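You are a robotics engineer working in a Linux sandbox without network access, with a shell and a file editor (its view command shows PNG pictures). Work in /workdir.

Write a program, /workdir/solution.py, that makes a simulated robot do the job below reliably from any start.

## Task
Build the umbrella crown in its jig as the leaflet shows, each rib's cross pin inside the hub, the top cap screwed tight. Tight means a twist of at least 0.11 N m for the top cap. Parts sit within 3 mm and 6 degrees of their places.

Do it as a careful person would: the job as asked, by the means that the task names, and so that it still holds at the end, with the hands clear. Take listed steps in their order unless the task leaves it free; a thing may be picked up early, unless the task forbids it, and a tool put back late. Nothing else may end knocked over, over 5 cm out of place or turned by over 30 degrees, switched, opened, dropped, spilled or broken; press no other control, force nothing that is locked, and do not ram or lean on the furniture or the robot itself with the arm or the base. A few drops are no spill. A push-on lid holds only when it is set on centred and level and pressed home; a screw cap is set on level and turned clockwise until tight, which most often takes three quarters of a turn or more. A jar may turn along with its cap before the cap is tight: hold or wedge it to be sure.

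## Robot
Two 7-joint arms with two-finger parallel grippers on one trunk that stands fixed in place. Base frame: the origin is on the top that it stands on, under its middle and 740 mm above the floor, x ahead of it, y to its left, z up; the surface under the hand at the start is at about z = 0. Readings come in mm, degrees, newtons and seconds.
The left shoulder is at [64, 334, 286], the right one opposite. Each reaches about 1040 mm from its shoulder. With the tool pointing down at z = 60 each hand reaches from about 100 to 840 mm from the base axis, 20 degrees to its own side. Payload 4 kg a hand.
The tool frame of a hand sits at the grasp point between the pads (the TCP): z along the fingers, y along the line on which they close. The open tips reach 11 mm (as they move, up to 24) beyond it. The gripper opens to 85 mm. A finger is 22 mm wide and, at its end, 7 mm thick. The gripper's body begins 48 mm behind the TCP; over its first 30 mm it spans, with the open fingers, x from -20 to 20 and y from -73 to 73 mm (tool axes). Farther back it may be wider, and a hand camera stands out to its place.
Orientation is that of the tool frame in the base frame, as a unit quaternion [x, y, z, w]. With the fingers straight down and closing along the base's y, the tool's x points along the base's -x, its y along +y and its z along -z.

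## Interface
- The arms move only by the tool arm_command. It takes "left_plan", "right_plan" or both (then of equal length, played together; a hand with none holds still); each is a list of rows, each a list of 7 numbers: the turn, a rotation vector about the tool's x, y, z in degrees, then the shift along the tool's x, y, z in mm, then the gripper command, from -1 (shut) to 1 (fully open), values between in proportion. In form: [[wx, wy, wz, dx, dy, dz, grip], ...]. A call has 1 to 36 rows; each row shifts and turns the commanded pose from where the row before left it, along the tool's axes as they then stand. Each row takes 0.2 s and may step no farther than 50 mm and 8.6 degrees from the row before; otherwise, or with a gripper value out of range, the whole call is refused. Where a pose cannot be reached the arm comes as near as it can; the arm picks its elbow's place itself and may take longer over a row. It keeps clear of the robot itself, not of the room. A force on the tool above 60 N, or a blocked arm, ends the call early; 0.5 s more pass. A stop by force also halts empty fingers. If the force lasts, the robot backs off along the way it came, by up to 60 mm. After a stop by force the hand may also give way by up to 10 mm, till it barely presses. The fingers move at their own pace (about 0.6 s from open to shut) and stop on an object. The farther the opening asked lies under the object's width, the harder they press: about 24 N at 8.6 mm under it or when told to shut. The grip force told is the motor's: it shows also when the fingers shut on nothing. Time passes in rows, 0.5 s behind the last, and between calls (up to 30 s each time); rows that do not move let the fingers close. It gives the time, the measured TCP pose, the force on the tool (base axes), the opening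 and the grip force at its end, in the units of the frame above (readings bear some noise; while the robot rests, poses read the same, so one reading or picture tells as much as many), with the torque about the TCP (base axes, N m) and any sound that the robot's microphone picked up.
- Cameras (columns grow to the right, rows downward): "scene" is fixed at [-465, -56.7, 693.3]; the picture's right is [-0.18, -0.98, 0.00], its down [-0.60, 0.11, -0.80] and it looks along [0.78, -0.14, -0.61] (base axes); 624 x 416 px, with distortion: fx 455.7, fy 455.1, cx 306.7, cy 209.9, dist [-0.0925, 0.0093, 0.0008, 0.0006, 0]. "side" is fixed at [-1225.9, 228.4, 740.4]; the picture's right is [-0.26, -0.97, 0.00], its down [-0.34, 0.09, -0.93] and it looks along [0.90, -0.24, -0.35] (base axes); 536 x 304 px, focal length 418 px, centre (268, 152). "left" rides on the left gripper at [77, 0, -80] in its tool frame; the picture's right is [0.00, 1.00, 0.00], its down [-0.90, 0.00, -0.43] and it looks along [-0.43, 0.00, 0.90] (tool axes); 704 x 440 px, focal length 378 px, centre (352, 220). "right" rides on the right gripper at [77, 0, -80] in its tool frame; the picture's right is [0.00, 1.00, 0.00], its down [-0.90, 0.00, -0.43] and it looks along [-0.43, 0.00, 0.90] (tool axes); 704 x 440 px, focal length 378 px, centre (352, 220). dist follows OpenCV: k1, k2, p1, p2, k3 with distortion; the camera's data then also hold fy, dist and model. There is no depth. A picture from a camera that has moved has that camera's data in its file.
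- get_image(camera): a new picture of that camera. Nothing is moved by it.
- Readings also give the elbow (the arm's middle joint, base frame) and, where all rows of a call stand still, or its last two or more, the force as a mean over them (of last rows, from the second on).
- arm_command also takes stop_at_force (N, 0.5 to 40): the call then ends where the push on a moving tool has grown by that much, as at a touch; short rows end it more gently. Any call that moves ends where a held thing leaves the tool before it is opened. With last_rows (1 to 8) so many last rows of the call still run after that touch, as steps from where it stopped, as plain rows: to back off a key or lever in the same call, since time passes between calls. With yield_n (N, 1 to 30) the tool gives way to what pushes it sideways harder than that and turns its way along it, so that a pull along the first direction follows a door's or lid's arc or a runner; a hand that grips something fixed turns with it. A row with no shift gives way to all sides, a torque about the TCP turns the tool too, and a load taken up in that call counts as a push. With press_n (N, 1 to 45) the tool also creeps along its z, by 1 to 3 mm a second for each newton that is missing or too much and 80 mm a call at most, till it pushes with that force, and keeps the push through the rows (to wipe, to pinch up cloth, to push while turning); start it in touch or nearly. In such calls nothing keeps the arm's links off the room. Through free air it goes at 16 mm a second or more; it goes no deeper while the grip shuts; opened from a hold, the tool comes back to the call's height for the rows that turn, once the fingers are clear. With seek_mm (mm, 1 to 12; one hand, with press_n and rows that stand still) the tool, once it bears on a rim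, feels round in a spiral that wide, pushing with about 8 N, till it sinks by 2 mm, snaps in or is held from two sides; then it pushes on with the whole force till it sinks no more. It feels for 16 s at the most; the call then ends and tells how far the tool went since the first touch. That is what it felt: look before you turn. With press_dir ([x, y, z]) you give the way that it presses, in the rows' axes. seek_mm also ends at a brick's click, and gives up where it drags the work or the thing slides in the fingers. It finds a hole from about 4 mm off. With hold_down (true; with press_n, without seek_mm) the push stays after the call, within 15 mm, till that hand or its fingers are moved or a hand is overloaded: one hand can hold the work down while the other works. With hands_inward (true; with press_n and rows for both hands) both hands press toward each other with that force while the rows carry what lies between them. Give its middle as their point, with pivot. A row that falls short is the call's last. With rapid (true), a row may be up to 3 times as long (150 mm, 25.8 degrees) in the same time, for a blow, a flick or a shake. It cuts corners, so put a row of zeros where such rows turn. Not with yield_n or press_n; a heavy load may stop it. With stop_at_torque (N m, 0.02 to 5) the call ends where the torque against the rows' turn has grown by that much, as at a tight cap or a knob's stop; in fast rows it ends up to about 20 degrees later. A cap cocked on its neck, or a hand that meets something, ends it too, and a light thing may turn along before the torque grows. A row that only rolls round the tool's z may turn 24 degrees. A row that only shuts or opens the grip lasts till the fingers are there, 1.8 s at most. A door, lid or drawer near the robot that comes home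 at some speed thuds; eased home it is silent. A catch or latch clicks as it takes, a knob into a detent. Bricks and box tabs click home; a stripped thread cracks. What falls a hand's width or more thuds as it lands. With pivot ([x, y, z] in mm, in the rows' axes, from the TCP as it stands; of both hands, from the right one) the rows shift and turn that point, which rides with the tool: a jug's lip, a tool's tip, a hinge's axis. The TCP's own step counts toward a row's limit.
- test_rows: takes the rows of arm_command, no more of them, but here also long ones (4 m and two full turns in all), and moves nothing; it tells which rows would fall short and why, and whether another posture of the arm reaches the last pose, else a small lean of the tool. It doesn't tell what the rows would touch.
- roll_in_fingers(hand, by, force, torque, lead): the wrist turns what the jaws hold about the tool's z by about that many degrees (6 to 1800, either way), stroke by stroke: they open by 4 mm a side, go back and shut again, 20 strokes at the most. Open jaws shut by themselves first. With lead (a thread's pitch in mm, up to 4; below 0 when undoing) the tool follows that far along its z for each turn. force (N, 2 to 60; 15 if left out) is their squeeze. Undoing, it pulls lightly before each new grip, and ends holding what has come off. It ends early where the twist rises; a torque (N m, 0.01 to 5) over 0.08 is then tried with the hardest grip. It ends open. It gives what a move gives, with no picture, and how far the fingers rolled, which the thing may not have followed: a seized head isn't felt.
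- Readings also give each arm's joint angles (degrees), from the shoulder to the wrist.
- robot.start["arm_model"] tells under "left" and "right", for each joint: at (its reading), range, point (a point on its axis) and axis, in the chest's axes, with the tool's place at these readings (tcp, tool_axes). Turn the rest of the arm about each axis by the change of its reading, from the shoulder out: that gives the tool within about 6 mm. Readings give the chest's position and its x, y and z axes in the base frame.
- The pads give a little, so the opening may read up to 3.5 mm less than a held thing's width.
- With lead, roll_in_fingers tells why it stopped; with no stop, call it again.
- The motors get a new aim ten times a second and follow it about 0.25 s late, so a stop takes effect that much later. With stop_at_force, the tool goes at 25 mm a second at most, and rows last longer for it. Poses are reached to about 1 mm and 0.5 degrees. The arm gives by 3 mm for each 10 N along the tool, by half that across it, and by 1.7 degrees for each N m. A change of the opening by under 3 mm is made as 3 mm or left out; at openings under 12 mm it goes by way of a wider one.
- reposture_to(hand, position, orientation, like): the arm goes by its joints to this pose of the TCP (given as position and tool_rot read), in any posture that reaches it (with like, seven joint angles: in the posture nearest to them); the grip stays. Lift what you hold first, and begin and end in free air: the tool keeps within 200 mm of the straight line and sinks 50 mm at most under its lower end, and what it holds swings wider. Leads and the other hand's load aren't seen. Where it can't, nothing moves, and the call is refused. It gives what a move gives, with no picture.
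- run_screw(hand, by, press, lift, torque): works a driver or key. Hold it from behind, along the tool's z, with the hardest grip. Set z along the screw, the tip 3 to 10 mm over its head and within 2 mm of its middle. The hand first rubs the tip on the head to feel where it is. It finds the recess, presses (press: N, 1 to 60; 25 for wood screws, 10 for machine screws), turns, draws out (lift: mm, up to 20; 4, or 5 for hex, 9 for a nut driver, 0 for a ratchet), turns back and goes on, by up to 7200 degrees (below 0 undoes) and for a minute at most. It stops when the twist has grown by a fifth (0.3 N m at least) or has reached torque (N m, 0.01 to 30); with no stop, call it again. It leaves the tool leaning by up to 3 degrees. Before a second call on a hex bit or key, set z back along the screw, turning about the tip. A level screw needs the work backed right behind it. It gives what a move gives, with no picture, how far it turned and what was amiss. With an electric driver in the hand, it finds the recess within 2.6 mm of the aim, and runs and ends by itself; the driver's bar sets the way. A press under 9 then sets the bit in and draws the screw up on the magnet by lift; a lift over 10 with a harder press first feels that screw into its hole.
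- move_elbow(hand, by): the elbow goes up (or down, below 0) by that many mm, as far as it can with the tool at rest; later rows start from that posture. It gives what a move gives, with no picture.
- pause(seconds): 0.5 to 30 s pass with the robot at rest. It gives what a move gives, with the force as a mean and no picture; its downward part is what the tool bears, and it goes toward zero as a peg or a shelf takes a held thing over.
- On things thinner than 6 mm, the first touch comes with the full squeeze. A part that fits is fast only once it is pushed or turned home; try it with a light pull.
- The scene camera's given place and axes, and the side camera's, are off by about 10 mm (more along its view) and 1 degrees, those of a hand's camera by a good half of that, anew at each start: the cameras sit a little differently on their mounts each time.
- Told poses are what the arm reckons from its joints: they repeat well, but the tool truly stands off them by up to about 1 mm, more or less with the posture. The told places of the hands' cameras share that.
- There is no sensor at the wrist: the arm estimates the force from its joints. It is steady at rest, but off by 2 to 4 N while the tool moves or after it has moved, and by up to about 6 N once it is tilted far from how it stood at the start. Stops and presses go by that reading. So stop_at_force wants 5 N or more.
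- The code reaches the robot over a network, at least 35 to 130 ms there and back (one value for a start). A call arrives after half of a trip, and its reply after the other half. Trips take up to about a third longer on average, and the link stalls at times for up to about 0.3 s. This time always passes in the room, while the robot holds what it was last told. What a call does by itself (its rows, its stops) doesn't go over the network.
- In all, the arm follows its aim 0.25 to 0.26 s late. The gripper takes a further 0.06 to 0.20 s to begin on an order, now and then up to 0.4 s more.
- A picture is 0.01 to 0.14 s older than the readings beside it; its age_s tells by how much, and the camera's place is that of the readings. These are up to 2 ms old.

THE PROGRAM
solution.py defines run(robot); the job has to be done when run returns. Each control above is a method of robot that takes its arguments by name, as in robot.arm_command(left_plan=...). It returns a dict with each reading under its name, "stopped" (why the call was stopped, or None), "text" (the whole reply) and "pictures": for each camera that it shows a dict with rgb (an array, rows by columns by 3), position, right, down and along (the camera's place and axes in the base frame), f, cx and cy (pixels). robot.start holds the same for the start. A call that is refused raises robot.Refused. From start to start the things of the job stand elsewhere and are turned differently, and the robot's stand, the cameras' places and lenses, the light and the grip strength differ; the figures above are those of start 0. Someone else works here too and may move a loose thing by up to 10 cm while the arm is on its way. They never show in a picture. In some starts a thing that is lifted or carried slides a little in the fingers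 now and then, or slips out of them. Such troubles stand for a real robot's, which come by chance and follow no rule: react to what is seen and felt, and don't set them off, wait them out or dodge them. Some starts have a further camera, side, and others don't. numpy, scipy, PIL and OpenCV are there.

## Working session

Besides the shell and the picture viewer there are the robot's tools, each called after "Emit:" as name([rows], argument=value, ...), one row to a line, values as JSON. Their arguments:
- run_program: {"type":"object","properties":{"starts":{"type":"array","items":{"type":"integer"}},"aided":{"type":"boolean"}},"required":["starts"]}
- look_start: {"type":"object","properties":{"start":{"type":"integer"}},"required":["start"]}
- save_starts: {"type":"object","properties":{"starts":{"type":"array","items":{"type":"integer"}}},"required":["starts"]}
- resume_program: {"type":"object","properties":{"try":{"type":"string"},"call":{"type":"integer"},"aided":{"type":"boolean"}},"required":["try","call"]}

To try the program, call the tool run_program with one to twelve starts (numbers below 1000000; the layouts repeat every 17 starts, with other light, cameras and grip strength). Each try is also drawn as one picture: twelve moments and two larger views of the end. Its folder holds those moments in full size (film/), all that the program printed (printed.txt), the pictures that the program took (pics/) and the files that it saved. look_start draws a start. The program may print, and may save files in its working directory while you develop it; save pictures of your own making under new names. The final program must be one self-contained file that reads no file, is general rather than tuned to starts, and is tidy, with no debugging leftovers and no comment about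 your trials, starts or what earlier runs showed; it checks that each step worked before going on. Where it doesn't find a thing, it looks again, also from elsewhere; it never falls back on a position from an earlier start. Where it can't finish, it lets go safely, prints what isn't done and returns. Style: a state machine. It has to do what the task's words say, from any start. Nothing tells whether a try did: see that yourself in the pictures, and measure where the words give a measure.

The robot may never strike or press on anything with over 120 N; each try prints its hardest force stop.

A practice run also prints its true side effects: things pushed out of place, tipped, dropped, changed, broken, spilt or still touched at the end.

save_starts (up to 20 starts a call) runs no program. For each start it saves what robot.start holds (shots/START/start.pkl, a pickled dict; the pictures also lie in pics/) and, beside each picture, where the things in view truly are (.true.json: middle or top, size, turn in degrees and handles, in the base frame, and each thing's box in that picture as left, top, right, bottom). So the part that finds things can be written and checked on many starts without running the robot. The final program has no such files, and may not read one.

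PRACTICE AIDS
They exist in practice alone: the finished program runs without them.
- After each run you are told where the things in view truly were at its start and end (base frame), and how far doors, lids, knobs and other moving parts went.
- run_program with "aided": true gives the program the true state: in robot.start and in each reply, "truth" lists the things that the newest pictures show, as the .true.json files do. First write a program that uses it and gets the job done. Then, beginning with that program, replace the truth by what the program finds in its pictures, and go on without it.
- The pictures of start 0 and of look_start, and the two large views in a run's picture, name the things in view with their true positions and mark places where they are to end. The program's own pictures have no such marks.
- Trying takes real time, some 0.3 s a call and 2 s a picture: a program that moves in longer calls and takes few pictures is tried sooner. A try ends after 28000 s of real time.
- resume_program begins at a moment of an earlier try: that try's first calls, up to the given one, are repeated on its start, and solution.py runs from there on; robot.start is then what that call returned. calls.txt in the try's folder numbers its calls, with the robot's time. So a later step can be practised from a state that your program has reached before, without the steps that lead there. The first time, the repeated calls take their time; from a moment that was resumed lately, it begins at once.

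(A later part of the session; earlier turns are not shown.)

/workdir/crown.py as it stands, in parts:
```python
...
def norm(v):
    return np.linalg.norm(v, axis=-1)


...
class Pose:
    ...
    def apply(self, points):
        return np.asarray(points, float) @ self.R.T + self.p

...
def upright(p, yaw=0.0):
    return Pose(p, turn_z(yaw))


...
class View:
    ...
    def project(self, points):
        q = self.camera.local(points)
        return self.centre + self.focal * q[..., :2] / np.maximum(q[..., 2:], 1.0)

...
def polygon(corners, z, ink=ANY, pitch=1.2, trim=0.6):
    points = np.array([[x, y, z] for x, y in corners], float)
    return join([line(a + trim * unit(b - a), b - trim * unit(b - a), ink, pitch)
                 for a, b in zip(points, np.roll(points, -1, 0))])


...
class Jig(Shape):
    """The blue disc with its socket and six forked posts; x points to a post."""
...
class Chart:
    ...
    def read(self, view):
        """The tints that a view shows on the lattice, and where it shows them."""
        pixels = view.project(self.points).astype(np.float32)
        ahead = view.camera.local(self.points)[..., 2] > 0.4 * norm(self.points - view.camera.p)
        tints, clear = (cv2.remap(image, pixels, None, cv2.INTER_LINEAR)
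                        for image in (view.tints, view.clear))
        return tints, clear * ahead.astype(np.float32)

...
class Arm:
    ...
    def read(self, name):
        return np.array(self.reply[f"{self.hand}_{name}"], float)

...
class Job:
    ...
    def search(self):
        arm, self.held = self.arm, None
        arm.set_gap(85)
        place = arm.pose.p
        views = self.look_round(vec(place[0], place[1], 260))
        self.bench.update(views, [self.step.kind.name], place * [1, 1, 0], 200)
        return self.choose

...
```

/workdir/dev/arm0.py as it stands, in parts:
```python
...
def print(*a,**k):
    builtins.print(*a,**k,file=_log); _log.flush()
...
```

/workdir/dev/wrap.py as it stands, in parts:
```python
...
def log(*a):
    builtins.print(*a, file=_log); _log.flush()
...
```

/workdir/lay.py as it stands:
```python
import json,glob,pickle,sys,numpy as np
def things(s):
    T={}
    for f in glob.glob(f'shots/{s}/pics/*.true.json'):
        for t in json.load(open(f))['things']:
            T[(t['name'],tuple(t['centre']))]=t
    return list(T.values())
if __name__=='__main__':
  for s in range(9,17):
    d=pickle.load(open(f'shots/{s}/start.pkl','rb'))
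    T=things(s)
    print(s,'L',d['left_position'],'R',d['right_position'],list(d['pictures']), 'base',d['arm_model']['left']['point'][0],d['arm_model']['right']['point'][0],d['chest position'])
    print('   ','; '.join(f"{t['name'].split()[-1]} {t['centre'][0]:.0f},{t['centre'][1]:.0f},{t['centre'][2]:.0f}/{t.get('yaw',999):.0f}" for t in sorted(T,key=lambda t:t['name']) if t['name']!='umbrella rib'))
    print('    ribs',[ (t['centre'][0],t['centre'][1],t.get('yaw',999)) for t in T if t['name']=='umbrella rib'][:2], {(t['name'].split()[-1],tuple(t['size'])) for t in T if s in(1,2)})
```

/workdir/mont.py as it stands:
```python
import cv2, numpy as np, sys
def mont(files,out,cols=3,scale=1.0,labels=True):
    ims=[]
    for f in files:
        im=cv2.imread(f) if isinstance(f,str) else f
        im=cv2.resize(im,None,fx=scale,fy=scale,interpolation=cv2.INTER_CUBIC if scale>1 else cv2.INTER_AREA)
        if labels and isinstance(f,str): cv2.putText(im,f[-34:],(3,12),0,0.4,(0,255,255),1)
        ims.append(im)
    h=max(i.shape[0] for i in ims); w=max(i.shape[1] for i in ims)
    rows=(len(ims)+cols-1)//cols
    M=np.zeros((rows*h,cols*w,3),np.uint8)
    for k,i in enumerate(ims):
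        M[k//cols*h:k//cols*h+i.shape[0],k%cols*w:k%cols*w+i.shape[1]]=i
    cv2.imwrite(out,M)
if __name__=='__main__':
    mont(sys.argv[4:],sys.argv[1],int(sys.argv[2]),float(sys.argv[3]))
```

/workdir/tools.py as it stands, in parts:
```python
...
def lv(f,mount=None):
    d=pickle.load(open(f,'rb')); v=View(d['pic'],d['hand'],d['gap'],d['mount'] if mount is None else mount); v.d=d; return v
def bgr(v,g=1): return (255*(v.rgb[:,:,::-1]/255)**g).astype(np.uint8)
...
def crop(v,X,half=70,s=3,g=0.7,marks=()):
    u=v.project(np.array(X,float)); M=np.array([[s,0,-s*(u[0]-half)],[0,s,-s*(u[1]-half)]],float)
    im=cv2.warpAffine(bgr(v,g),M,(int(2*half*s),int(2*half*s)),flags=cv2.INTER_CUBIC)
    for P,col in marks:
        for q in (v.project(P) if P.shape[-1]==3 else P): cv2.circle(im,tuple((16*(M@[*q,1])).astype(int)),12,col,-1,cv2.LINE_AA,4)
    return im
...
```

View /workdir/runs/017_start23/film.png

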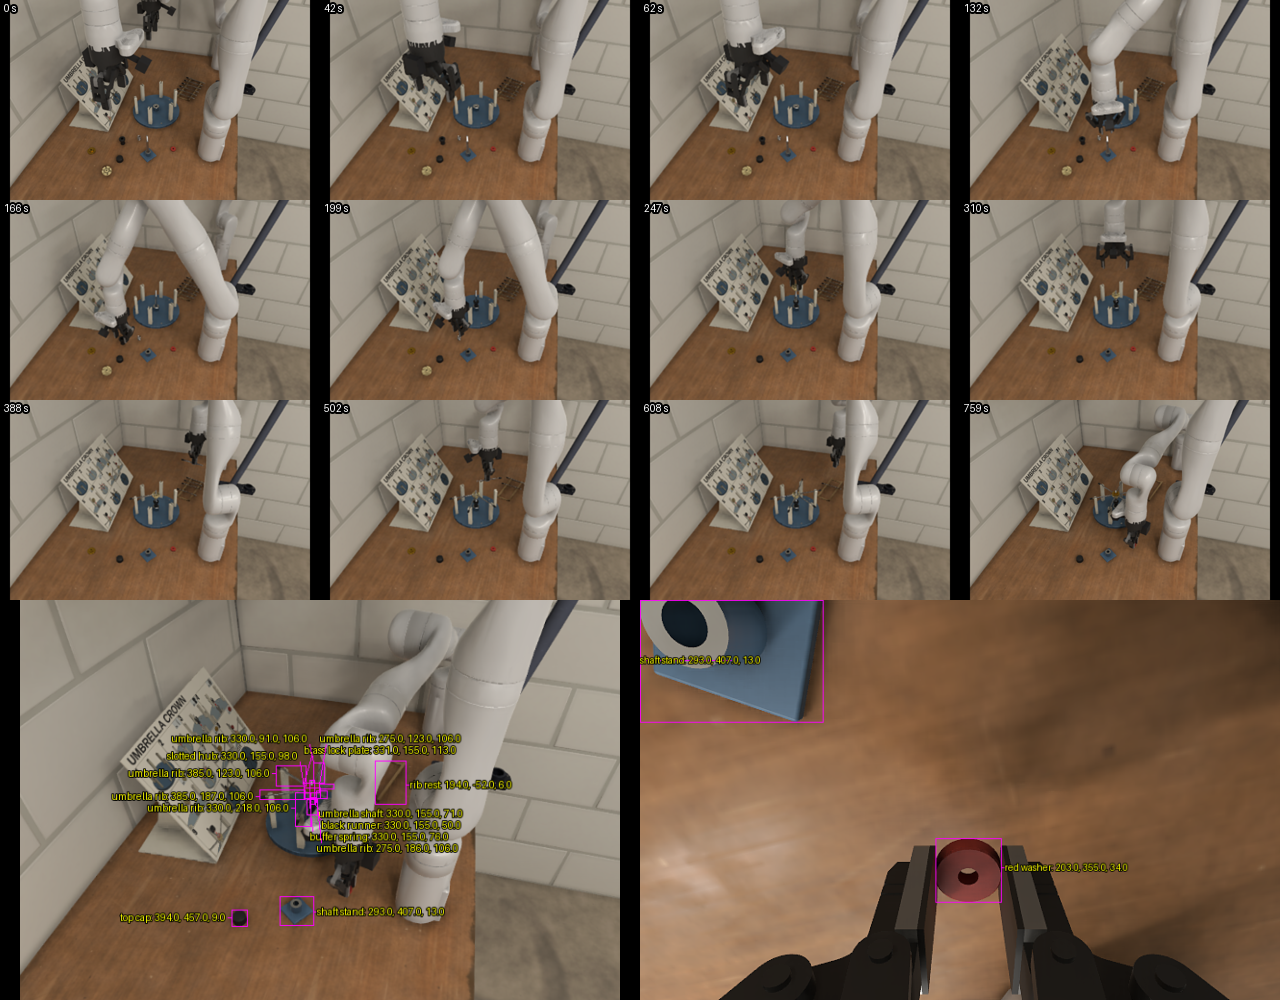

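```bash
cd /workdir && grep -A8 "^GRIP 2[56]" runs/015_start6/log.txt | cut -c1-200 | head -12; echo; grep -A8 "^GRIP 2[56]" runs/017_start15/log.txt | cut -c1-220; echo; grep -B8 -A2 "TROUBLE lost" runs/017_start14/log.txt | cut -c1-200; grep -A3 "STEP runner" runs/017_start14/log.txt | grep PLAN; grep -B4 "TROUBLE there" runs/017_start14/log.txt | cut -c1-200; grep SEEN runs/017_start23/log.txt
```

```text
GRIP 25.6 held [ 0.04  0.29 50.5 ] [-0.32  0.1   0.  ] 0.0 0.5687910593772421
   . l t171.7 aim [413.8  380.34  80.45] y-105 t0 err [-0.3  -0.04 -0.35] F[ 0.6  0.7 -1. ] g25.6 q[ -8  28   1 121  -1  31 -66]  
PLACE [330.65 156.18  82.5 ] -149.91125563181697 [ 32.   8.   0. 115.  -0.  57. -62.] 26.50340125731387
   . l t173.5 aim [413.58 380.17 222.55] y-105 t0 err [-0.18 -0.37  0.75] F[-0.6  1.3  0.6] g25.6 q[ -7  12   2 109   0  58 -66]  
   . l t175.4 aim [296.05 136.19 222.55] y-150 t0 err [ 91.35 122.41   0.65] F[0.2 1.  1. ] g0.0 q[ 13  10   0 113   0  58 -68] stopped (left hand): the held thing left the tool; the commanded pose is
   SWING FAILED [296.05 136.19 222.55] [ 39.   6.   0. 117.  -0.  57. -69.] stopped (left hand): the held thing left the tool; the commanded pose is now the measured one
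Traceback (most recent call last):
  File "solution.py", line 1360, in run
    try: _run(robot)

GRIP 26.0 held [ 0.04  0.12 47.1 ] [0.06 0.12 0.  ] 0.0 0.6365161335902657
   . l t167.6 aim [325.78 398.41  76.52] y-120 t0 err [-0.78 -0.01  0.18] F[0.3 1.4 0.3] g26.0 q[-14  22   1 136  -1  22 -44]  
PLACE [329.49 154.53  79.1 ] -165.09704142221818 [ 33.   8.   0. 116.   0.  56. -48.] 23.107303536231843
   . l t169.5 aim [325.78 398.41 219.03] y-120 t0 err [-0.18  0.19  0.07] F[-0.7  0.7  1.2] g26.0 q[-13   2   2 122   0  56 -45]  
   . l t172.0 aim [290.78 144.25 219.03] y-165 t0 err [33.12 62.75  0.67] F[-1.5  0.2  1.7] g0.0 q[ 19   4  -7 120   1  56 -53] stopped (left hand): the held thing left the tool; the commanded pose is now the measured on
   SWING FAILED [290.78 144.25 219.03] [ 39.   5.   0. 119.   0.  56. -54.] stopped (left hand): the held thing left the tool; the commanded pose is now the measured one
TROUBLE the left arm stopped: stopped (left hand): the held thing left the tool; the commanded pose is now the measured one
   . l t173.6 aim [323.9 207.  219.7] y-153 t0 err [-0.1  0.7 -0.3] F[-2.7 -0.2  1. ] g84.7 q[ 19   4  -7 120   1  56 -53]  
   . l t174.6 aim [323.72 206.71 260.  ] y-153 t0 err [-0.52  1.09  0.6 ] F[ 0.4 -0.4 -0.2] g84.7 q[ 18   1  -7 115   1  64 -52]  

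   . l t162.4 aim [451.65 216.74 200.  ] y45 t0 err [ 0.15 -0.24 -0.1 ] F[ 0.3 -0.6 -2.1] g42.0 q[ 15  20  -2 103   1  57 118]  
   . l t163.8 aim [451.65 216.74 146.01] y45 t0 err [-0.25  0.46  0.19] F[-0.9  0.6 -3.9] g42.0 q[ 15  25  -2 108   1  48 118]  
   [v019] left [452.26 217.54 146.5 ]
REFIND [([451.7, 215.6, 0.0], 0.0, 0.44)]
PLAN left [451.69 215.63  46.01] 45.0 0.0 [ 16.  25.   0. 108.  -0.  47. 119.] 6.011764705882342
   . l t167.1 aim [451.69 215.63  76.01] y45 t0 err [-0.39  0.17 -0.01] F[-2.  -1.1 -2.5] g42.0 q[ 16  32  -1 112   1  36 118]  
   [v020] left [451.98 215.99  76.08]
REFIND []
TROUBLE lost
   . l t168.6 aim [451.69 215.63  76.01] y45 t0 err [-0.39  0.17  0.09] F[-2.  -1.2 -2.4] g85.2 q[ 16  32  -1 112   1  36 118]  
   . l t170.5 aim [451.69 215.63 260.  ] y45 t0 err [-0.39 -0.13  0.  ] F[-1.6 -0.1 -2.8] g85.2 q[ 14  16  -3  96   1  68 118]  
PLAN left [451.65 216.74  46.01] 45.0 0.0 [ 16.  25.   0. 108.  -0.  47. 119.] 6.011764705882342
PLAN left [384.7  286.34  46.01] 60.0 0.0 [  7.  16.   0. 122.   0.  42. 113.] 6.011764705882342
   . l t272.1 aim [329.4 154.3 175. ] y30 t1 err [0.2 0.1 0. ] F[-0.4  0.2 -4.4] g26.8 q[ 26  13  -8 119   2  49 116]  
   [v039] left [330.38 154.46 174.8 ]
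STEP hub None
PLAN left [202.89 138.88  34.16] 20.91407665374325 36.0 [106.  26.   0. 134.  38.  50.  20.] 5.765976036372891
TROUBLE there is no free way for the hand
SEEN [520.99 124.2    0.  ] 6.000000000000001 {'stand': [([295.0, 408.0], 0.7), ([283.0, 419.0], 0.16)], 'runner': [([415.0, 378.0], 1.16), ([289.0, 401.0], 0.03), ([403.0, 454.0], 0.03), ([234.0, -112.0], 0.02)], 'spring': [([354.0, 338.0], 1.2), ([220.0, -106.0], 0.14), ([294.0, 405.0], 0.1), ([228.0, -78.0], 0.1), ([392.0, 462.0], 0.08), ([281.0, 435.0], 0.06)], 'hub': [([419.0, 524.0], 0.51)], 'rib': [([202.0, -38.0], 0.17), ([195.0, -66.0], 0.15), ([210.0, -9.0], 0.13), ([246.0, 14.0], 0.04), ([180.0, -122.0], 0.04)], 'plate': [([525.0, 449.0], 1.6)], 'washer': [([203.0, 354.0], 1.78)], 'cap': [([395.0, 456.0], 0.51), ([409.0, 397.0], 0.1)]}
```

```bash
cd /workdir && grep -n "\[v0\|^STEP\|^SEAT\|^SEEK" runs/017_start23/log.txt | sed -n '20,200p' | awk '{printf "%s ", $2=="[v"?$2:$2} END{print ""}' ; python3 - <<'E'
from tools import *
import re
L=open('runs/017_start23/log.txt').read().split('\n')
i=[k for k,l in enumerate(L) if l.startswith('STEP plate')][0]
j=[k for k,l in enumerate(L) if l.startswith('STEP washer')][0]
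ids=[re.search(r'v\d+',l).group() for l in L[i-3:j] if '[v' in l]
print(ids)
a=lv(f'runs/017_start23/{ids[0]}.pkl'); b=lv(f'runs/017_start23/{ids[4]}.pkl'); c=lv(f'runs/017_start23/{ids[-1]}.pkl');d=lv(f'runs/017_start23/{ids[5]}.pkl')
cv2.imwrite('v/a.png',np.vstack([np.hstack([bgr(a,.8),bgr(b,.8)]),np.hstack([bgr(d,.8),bgr(c,.8)])]))
E
```

```text
[v017] [v018] runner [v019] [v020] [v021] [v022] [v023] runner [v024] [v025] spring [v026] [v027] [v028] [v029] [v030] spring [v031] [v032] hub [v033] [v034] [v035] [v036] [v037] hub [v038] [ [v039] [v040] rib [v041] [v042] [v043] [v044] rib [v045] [v046] [v047] [v048] [v049] rib [v050] [ [v051] [v052] rib [v053] [v054] [v055] [v056] [v057] rib [v058] [ [v059] [v060] rib [v061] [v062] [v063] [v064] [v065] rib [v066] [-55.97 [v067] [v068] rib [v069] [v070] [v071] [v072] [v073] rib [v074] [-57.06 [v075] [v076] rib [v077] [v078] [v079] [v080] [v081] rib [v082] [ [v083] [v084] rib [v085] [v086] [v087] [v088] [v089] rib [v090] [ [v091] [v092] plate [v093] [v094] [v095] [v096] [v097] plate [v098] [ [v099] washer 
['v092', 'v093', 'v094', 'v095', 'v096', 'v097', 'v098', 'v099', 'v100']
```

View /workdir/v/a.png

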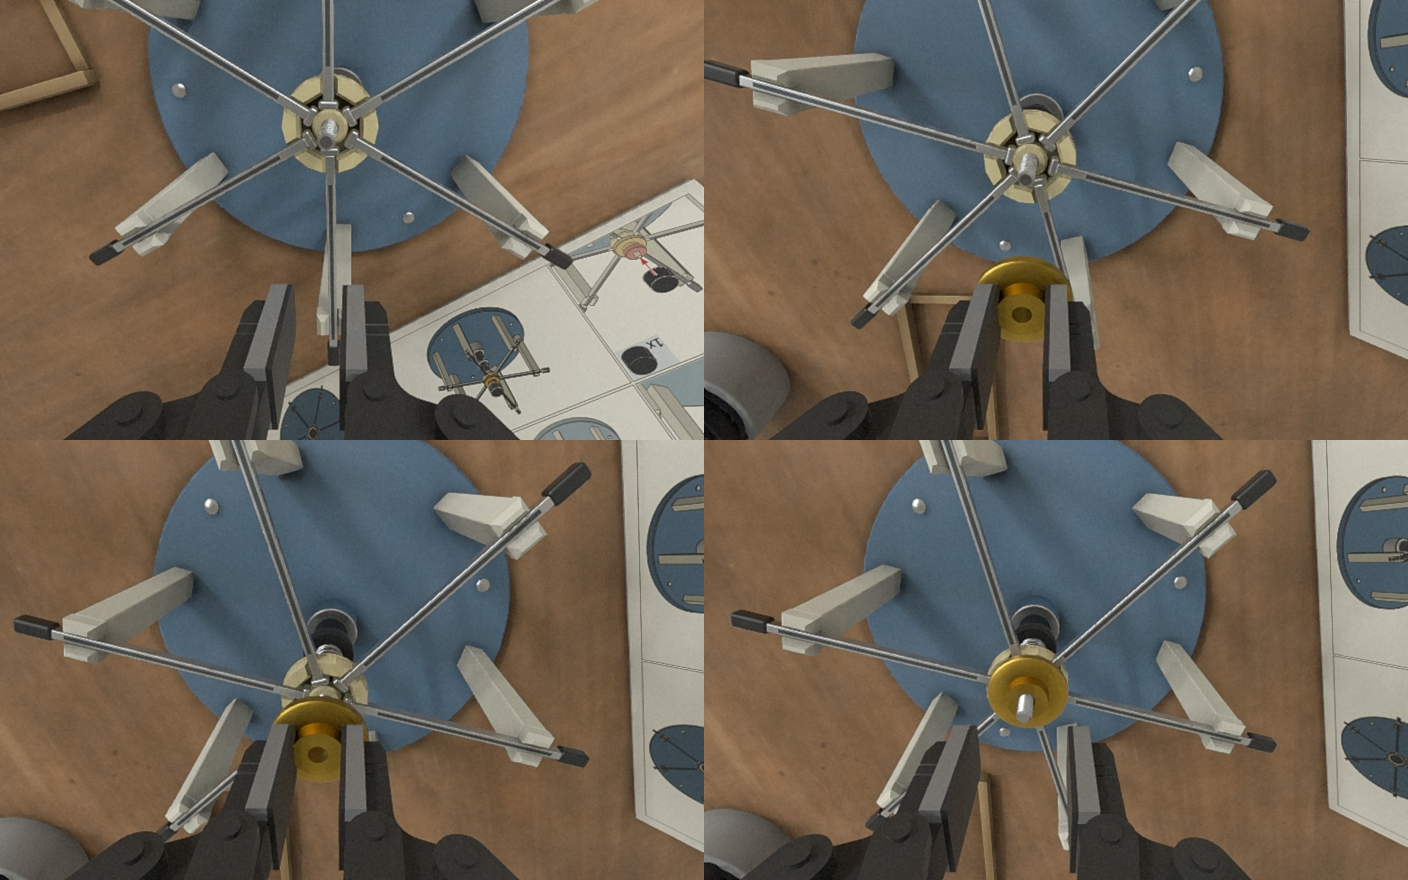

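```bash
cd /workdir && grep -A14 "^HUBHERE" runs/017_start23/log.txt | grep -v "\[v" | sed -n '1,9p;27,37p' | cut -c1-150; python3 - <<'E'
from tools import *
v=lv('runs/017_start23/v099.pkl'); w=lv('runs/017_start23/v092.pkl'); u=lv('runs/017_start23/v032.pkl')
j=upright([330.99,154.2,0],29.74)
ims=[]
for vv in (v,u):
    best=sorted(range(6),key=lambda k:norm(vv.project((j@upright([0,0,0],60*k)).apply([94,0,106]))-vv.centre))
    for k in best[1:4:2]:
        P=j@upright([0,0,0],60*k)
        marks=[(P.apply(polygon(Jig.POST,z,pitch=2)[0]),c) for z,c in((106,(0,255,0)),(114,(0,0,255)))]
        ims.append(crop(vv,P.apply([94,0,104]),45,4,0.8,marks))
cv2.imwrite('v/a.png',np.hstack(ims))
E
```

```text
HUBHERE [-0.49  0.23 84.  ] -1.2577690126697867 0.43596400697492416
   . l t346.9 aim [375.79 180.83 134.5 ] y30 t0 err [ 0.31  0.07 -0.3 ] F[-1.1 -0.4 -0.3] g3.7 q[ 25  20   0 119   0  41 125]  
ALIGN [-0.31 -0.07  0.3 ] [ 0.08 -0.16 -0.17]
   . l t348.1 aim [375.48 180.75 134.79] y30 t0 err [ 0.62  0.15 -0.49] F[-1.2 -0.3 -0.3] g3.7 q[ 25  20   0 119   0  41 125]  
ALIGN [-0.31 -0.07  0.2 ] [ 0.08 -0.16 -0.17]
   . l t349.2 aim [375.18 180.68 134.99] y29 t1 err [-0.18  0.12 -0.79] F[-1.1 -1.5  1. ] g3.7 q[ 25  20   0 120   0  40 125]  
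   . l t351.2 aim [375.18 180.68 122.5 ] y29 t1 err [ 0.42 -0.08  3.5 ] F[ 0.8 -0.7  1.2] g3.7 q[ 25  21   0 120   1  39 125] stopped in row 5 (left h
SEAT rib [ 55.26  31.8  102.58] stopped in row 5 (left hand): the force on the tool changed by as much as was asked; the commanded pose now lies on th
   . l t368.5 aim [375.6 180.6 126. ] y29 t1 err [ 0.3  1.4 -0.6] F[-1.1 -3.1  5.4] g3.7 q[ 23  21  -3 121   2  38 124]  the left tool went since the 
   . l t445.5 aim [286.06 180.45 134.5 ] y149 t0 err [ 0.44 -0.05  0.5 ] F[ 0. -2.  1.] g3.7 q[ 33  12   0 132   0  36  -2]  
ALIGN [-0.44  0.05 -0.5 ] [ 0.1  -0.18  0.13]
   . l t446.8 aim [285.63 180.51 134.01] y150 t0 err [-0.23 -0.51  0.19] F[-0.9 -0.2  0.4] g3.7 q[ 33  12   0 132   0  36  -3]  
ALIGN [0.66 0.45 0.3 ] [0.   0.32 0.13]
   . l t447.9 aim [286.29 180.96 134.31] y150 t0 err [ 0.01  0.44 -0.31] F[ 0.3 -0.5 -0.9] g3.7 q[ 33  12   0 132   0  36  -2]  
   . l t449.2 aim [286.29 180.96 122.5 ] y150 t0 err [-0.49  0.24  8.9 ] F[-2.4 -2.8  0.8] g3.7 q[ 33  12   0 132   0  36  -2] stopped in row 3 (left 
SEAT rib [-56.58  33.34 107.94] stopped in row 3 (left hand): the force on the tool changed by as much as was asked; the commanded pose now lies on th
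   . l t466.9 aim [285.8 181.2 131.4] y150 t0 err [ 0.3 -2.1 -6.2] F[0.7 1.5 8.9] g3.7 q[ 35  13   0 133   2  34  -7]  the left tool went since the fi
SEEK [-55.97  31.59 101.69] time: 466.9 None
   . l t468.6 aim [286.1 179.1 125.2] y150 t1 err [0.  0.1 0. ] F[ 1.5 -1.6 -0.2] g16.1 q[ 34  13   0 133   2  34  -7]  
   . l t470.2 aim [286.1 179.1 175. ] y150 t1 err [-1.  -0.2 -3.2] F[1.3 0.1 1.1] g16.1 q[ 34   7   0 128   1  45  -6]  
```

View /workdir/v/a.png

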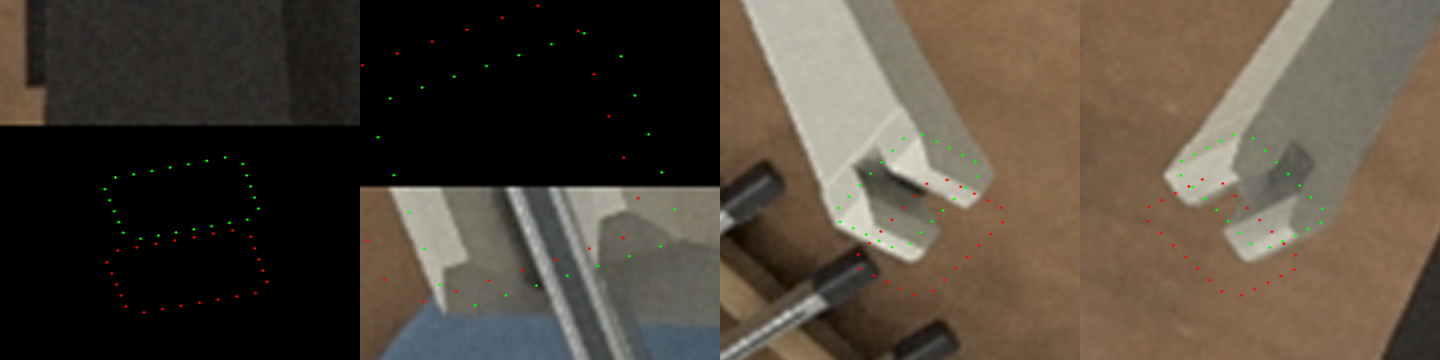

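```bash
cd /workdir && grep "^SEAT rib" runs/017_start23/log.txt | head -1; grep -h "since the" runs/017_start*/log.txt | sed 's/.*q\[[^]]*\]//' | cut -c1-330 | head -12; grep -h "^SEEK" runs/017_start14/log.txt; grep -A3 "^SEEK" runs/017_start14/log.txt | cut -c1-170
```

```text
SEAT rib [ 55.26  31.8  102.58] stopped in row 5 (left hand): the force on the tool changed by as much as was asked; the commanded pose now lies on the row's line, as far along as the tool got
 stopped in row 2 (left hand): it sank and bears again, or is held from two sides; the commanded pose is now th the left tool went since the first touch: [0.6, 0.4, -34.2]
  the left tool went since the first touch: [0.1, 1.7, -0.2]
  the left tool went since the first touch: [-0.1, 1.5, -0.6]
  the left tool went since the first touch: [-1.4, 1.5, -0.5]
  the left tool went since the first touch: [-0.3, -1.4, -0.7]
  the left tool went since the first touch: [-1.5, -1.4, -0.7]
  the left tool went since the first touch: [-1.0, -1.5, -0.6]
  the left tool went since the first touch: [0.7, -1.1, -0.6]
  the left tool went since the first touch: [-0.8, 2.0, 0.0]
SEEK [-0.99 -1.08 65.18] time: 269.0 stopped in row 2 (left hand): it sank and bears again, or is held from two sides; the commanded pose is now the measured one
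SEEK [-0.99 -1.08 65.18] time: 269.0 stopped in row 2 (left hand): it sank and bears again, or is held from two sides; the commanded pose is now the measured one
   [v038] left [330.17 154.96  96.08]
   . l t270.4 aim [329.4 154.3  96.2] y30 t1 err [ 0.   0.  -0.1] F[-1.1 -0.1 -3.5] g26.8 q[ 28  23  -6 126   3  32 114]  
   . l t272.1 aim [329.4 154.3 175. ] y30 t1 err [0.2 0.1 0. ] F[-0.4  0.2 -4.4] g26.8 q[ 26  13  -8 119   2  49 116]  
```

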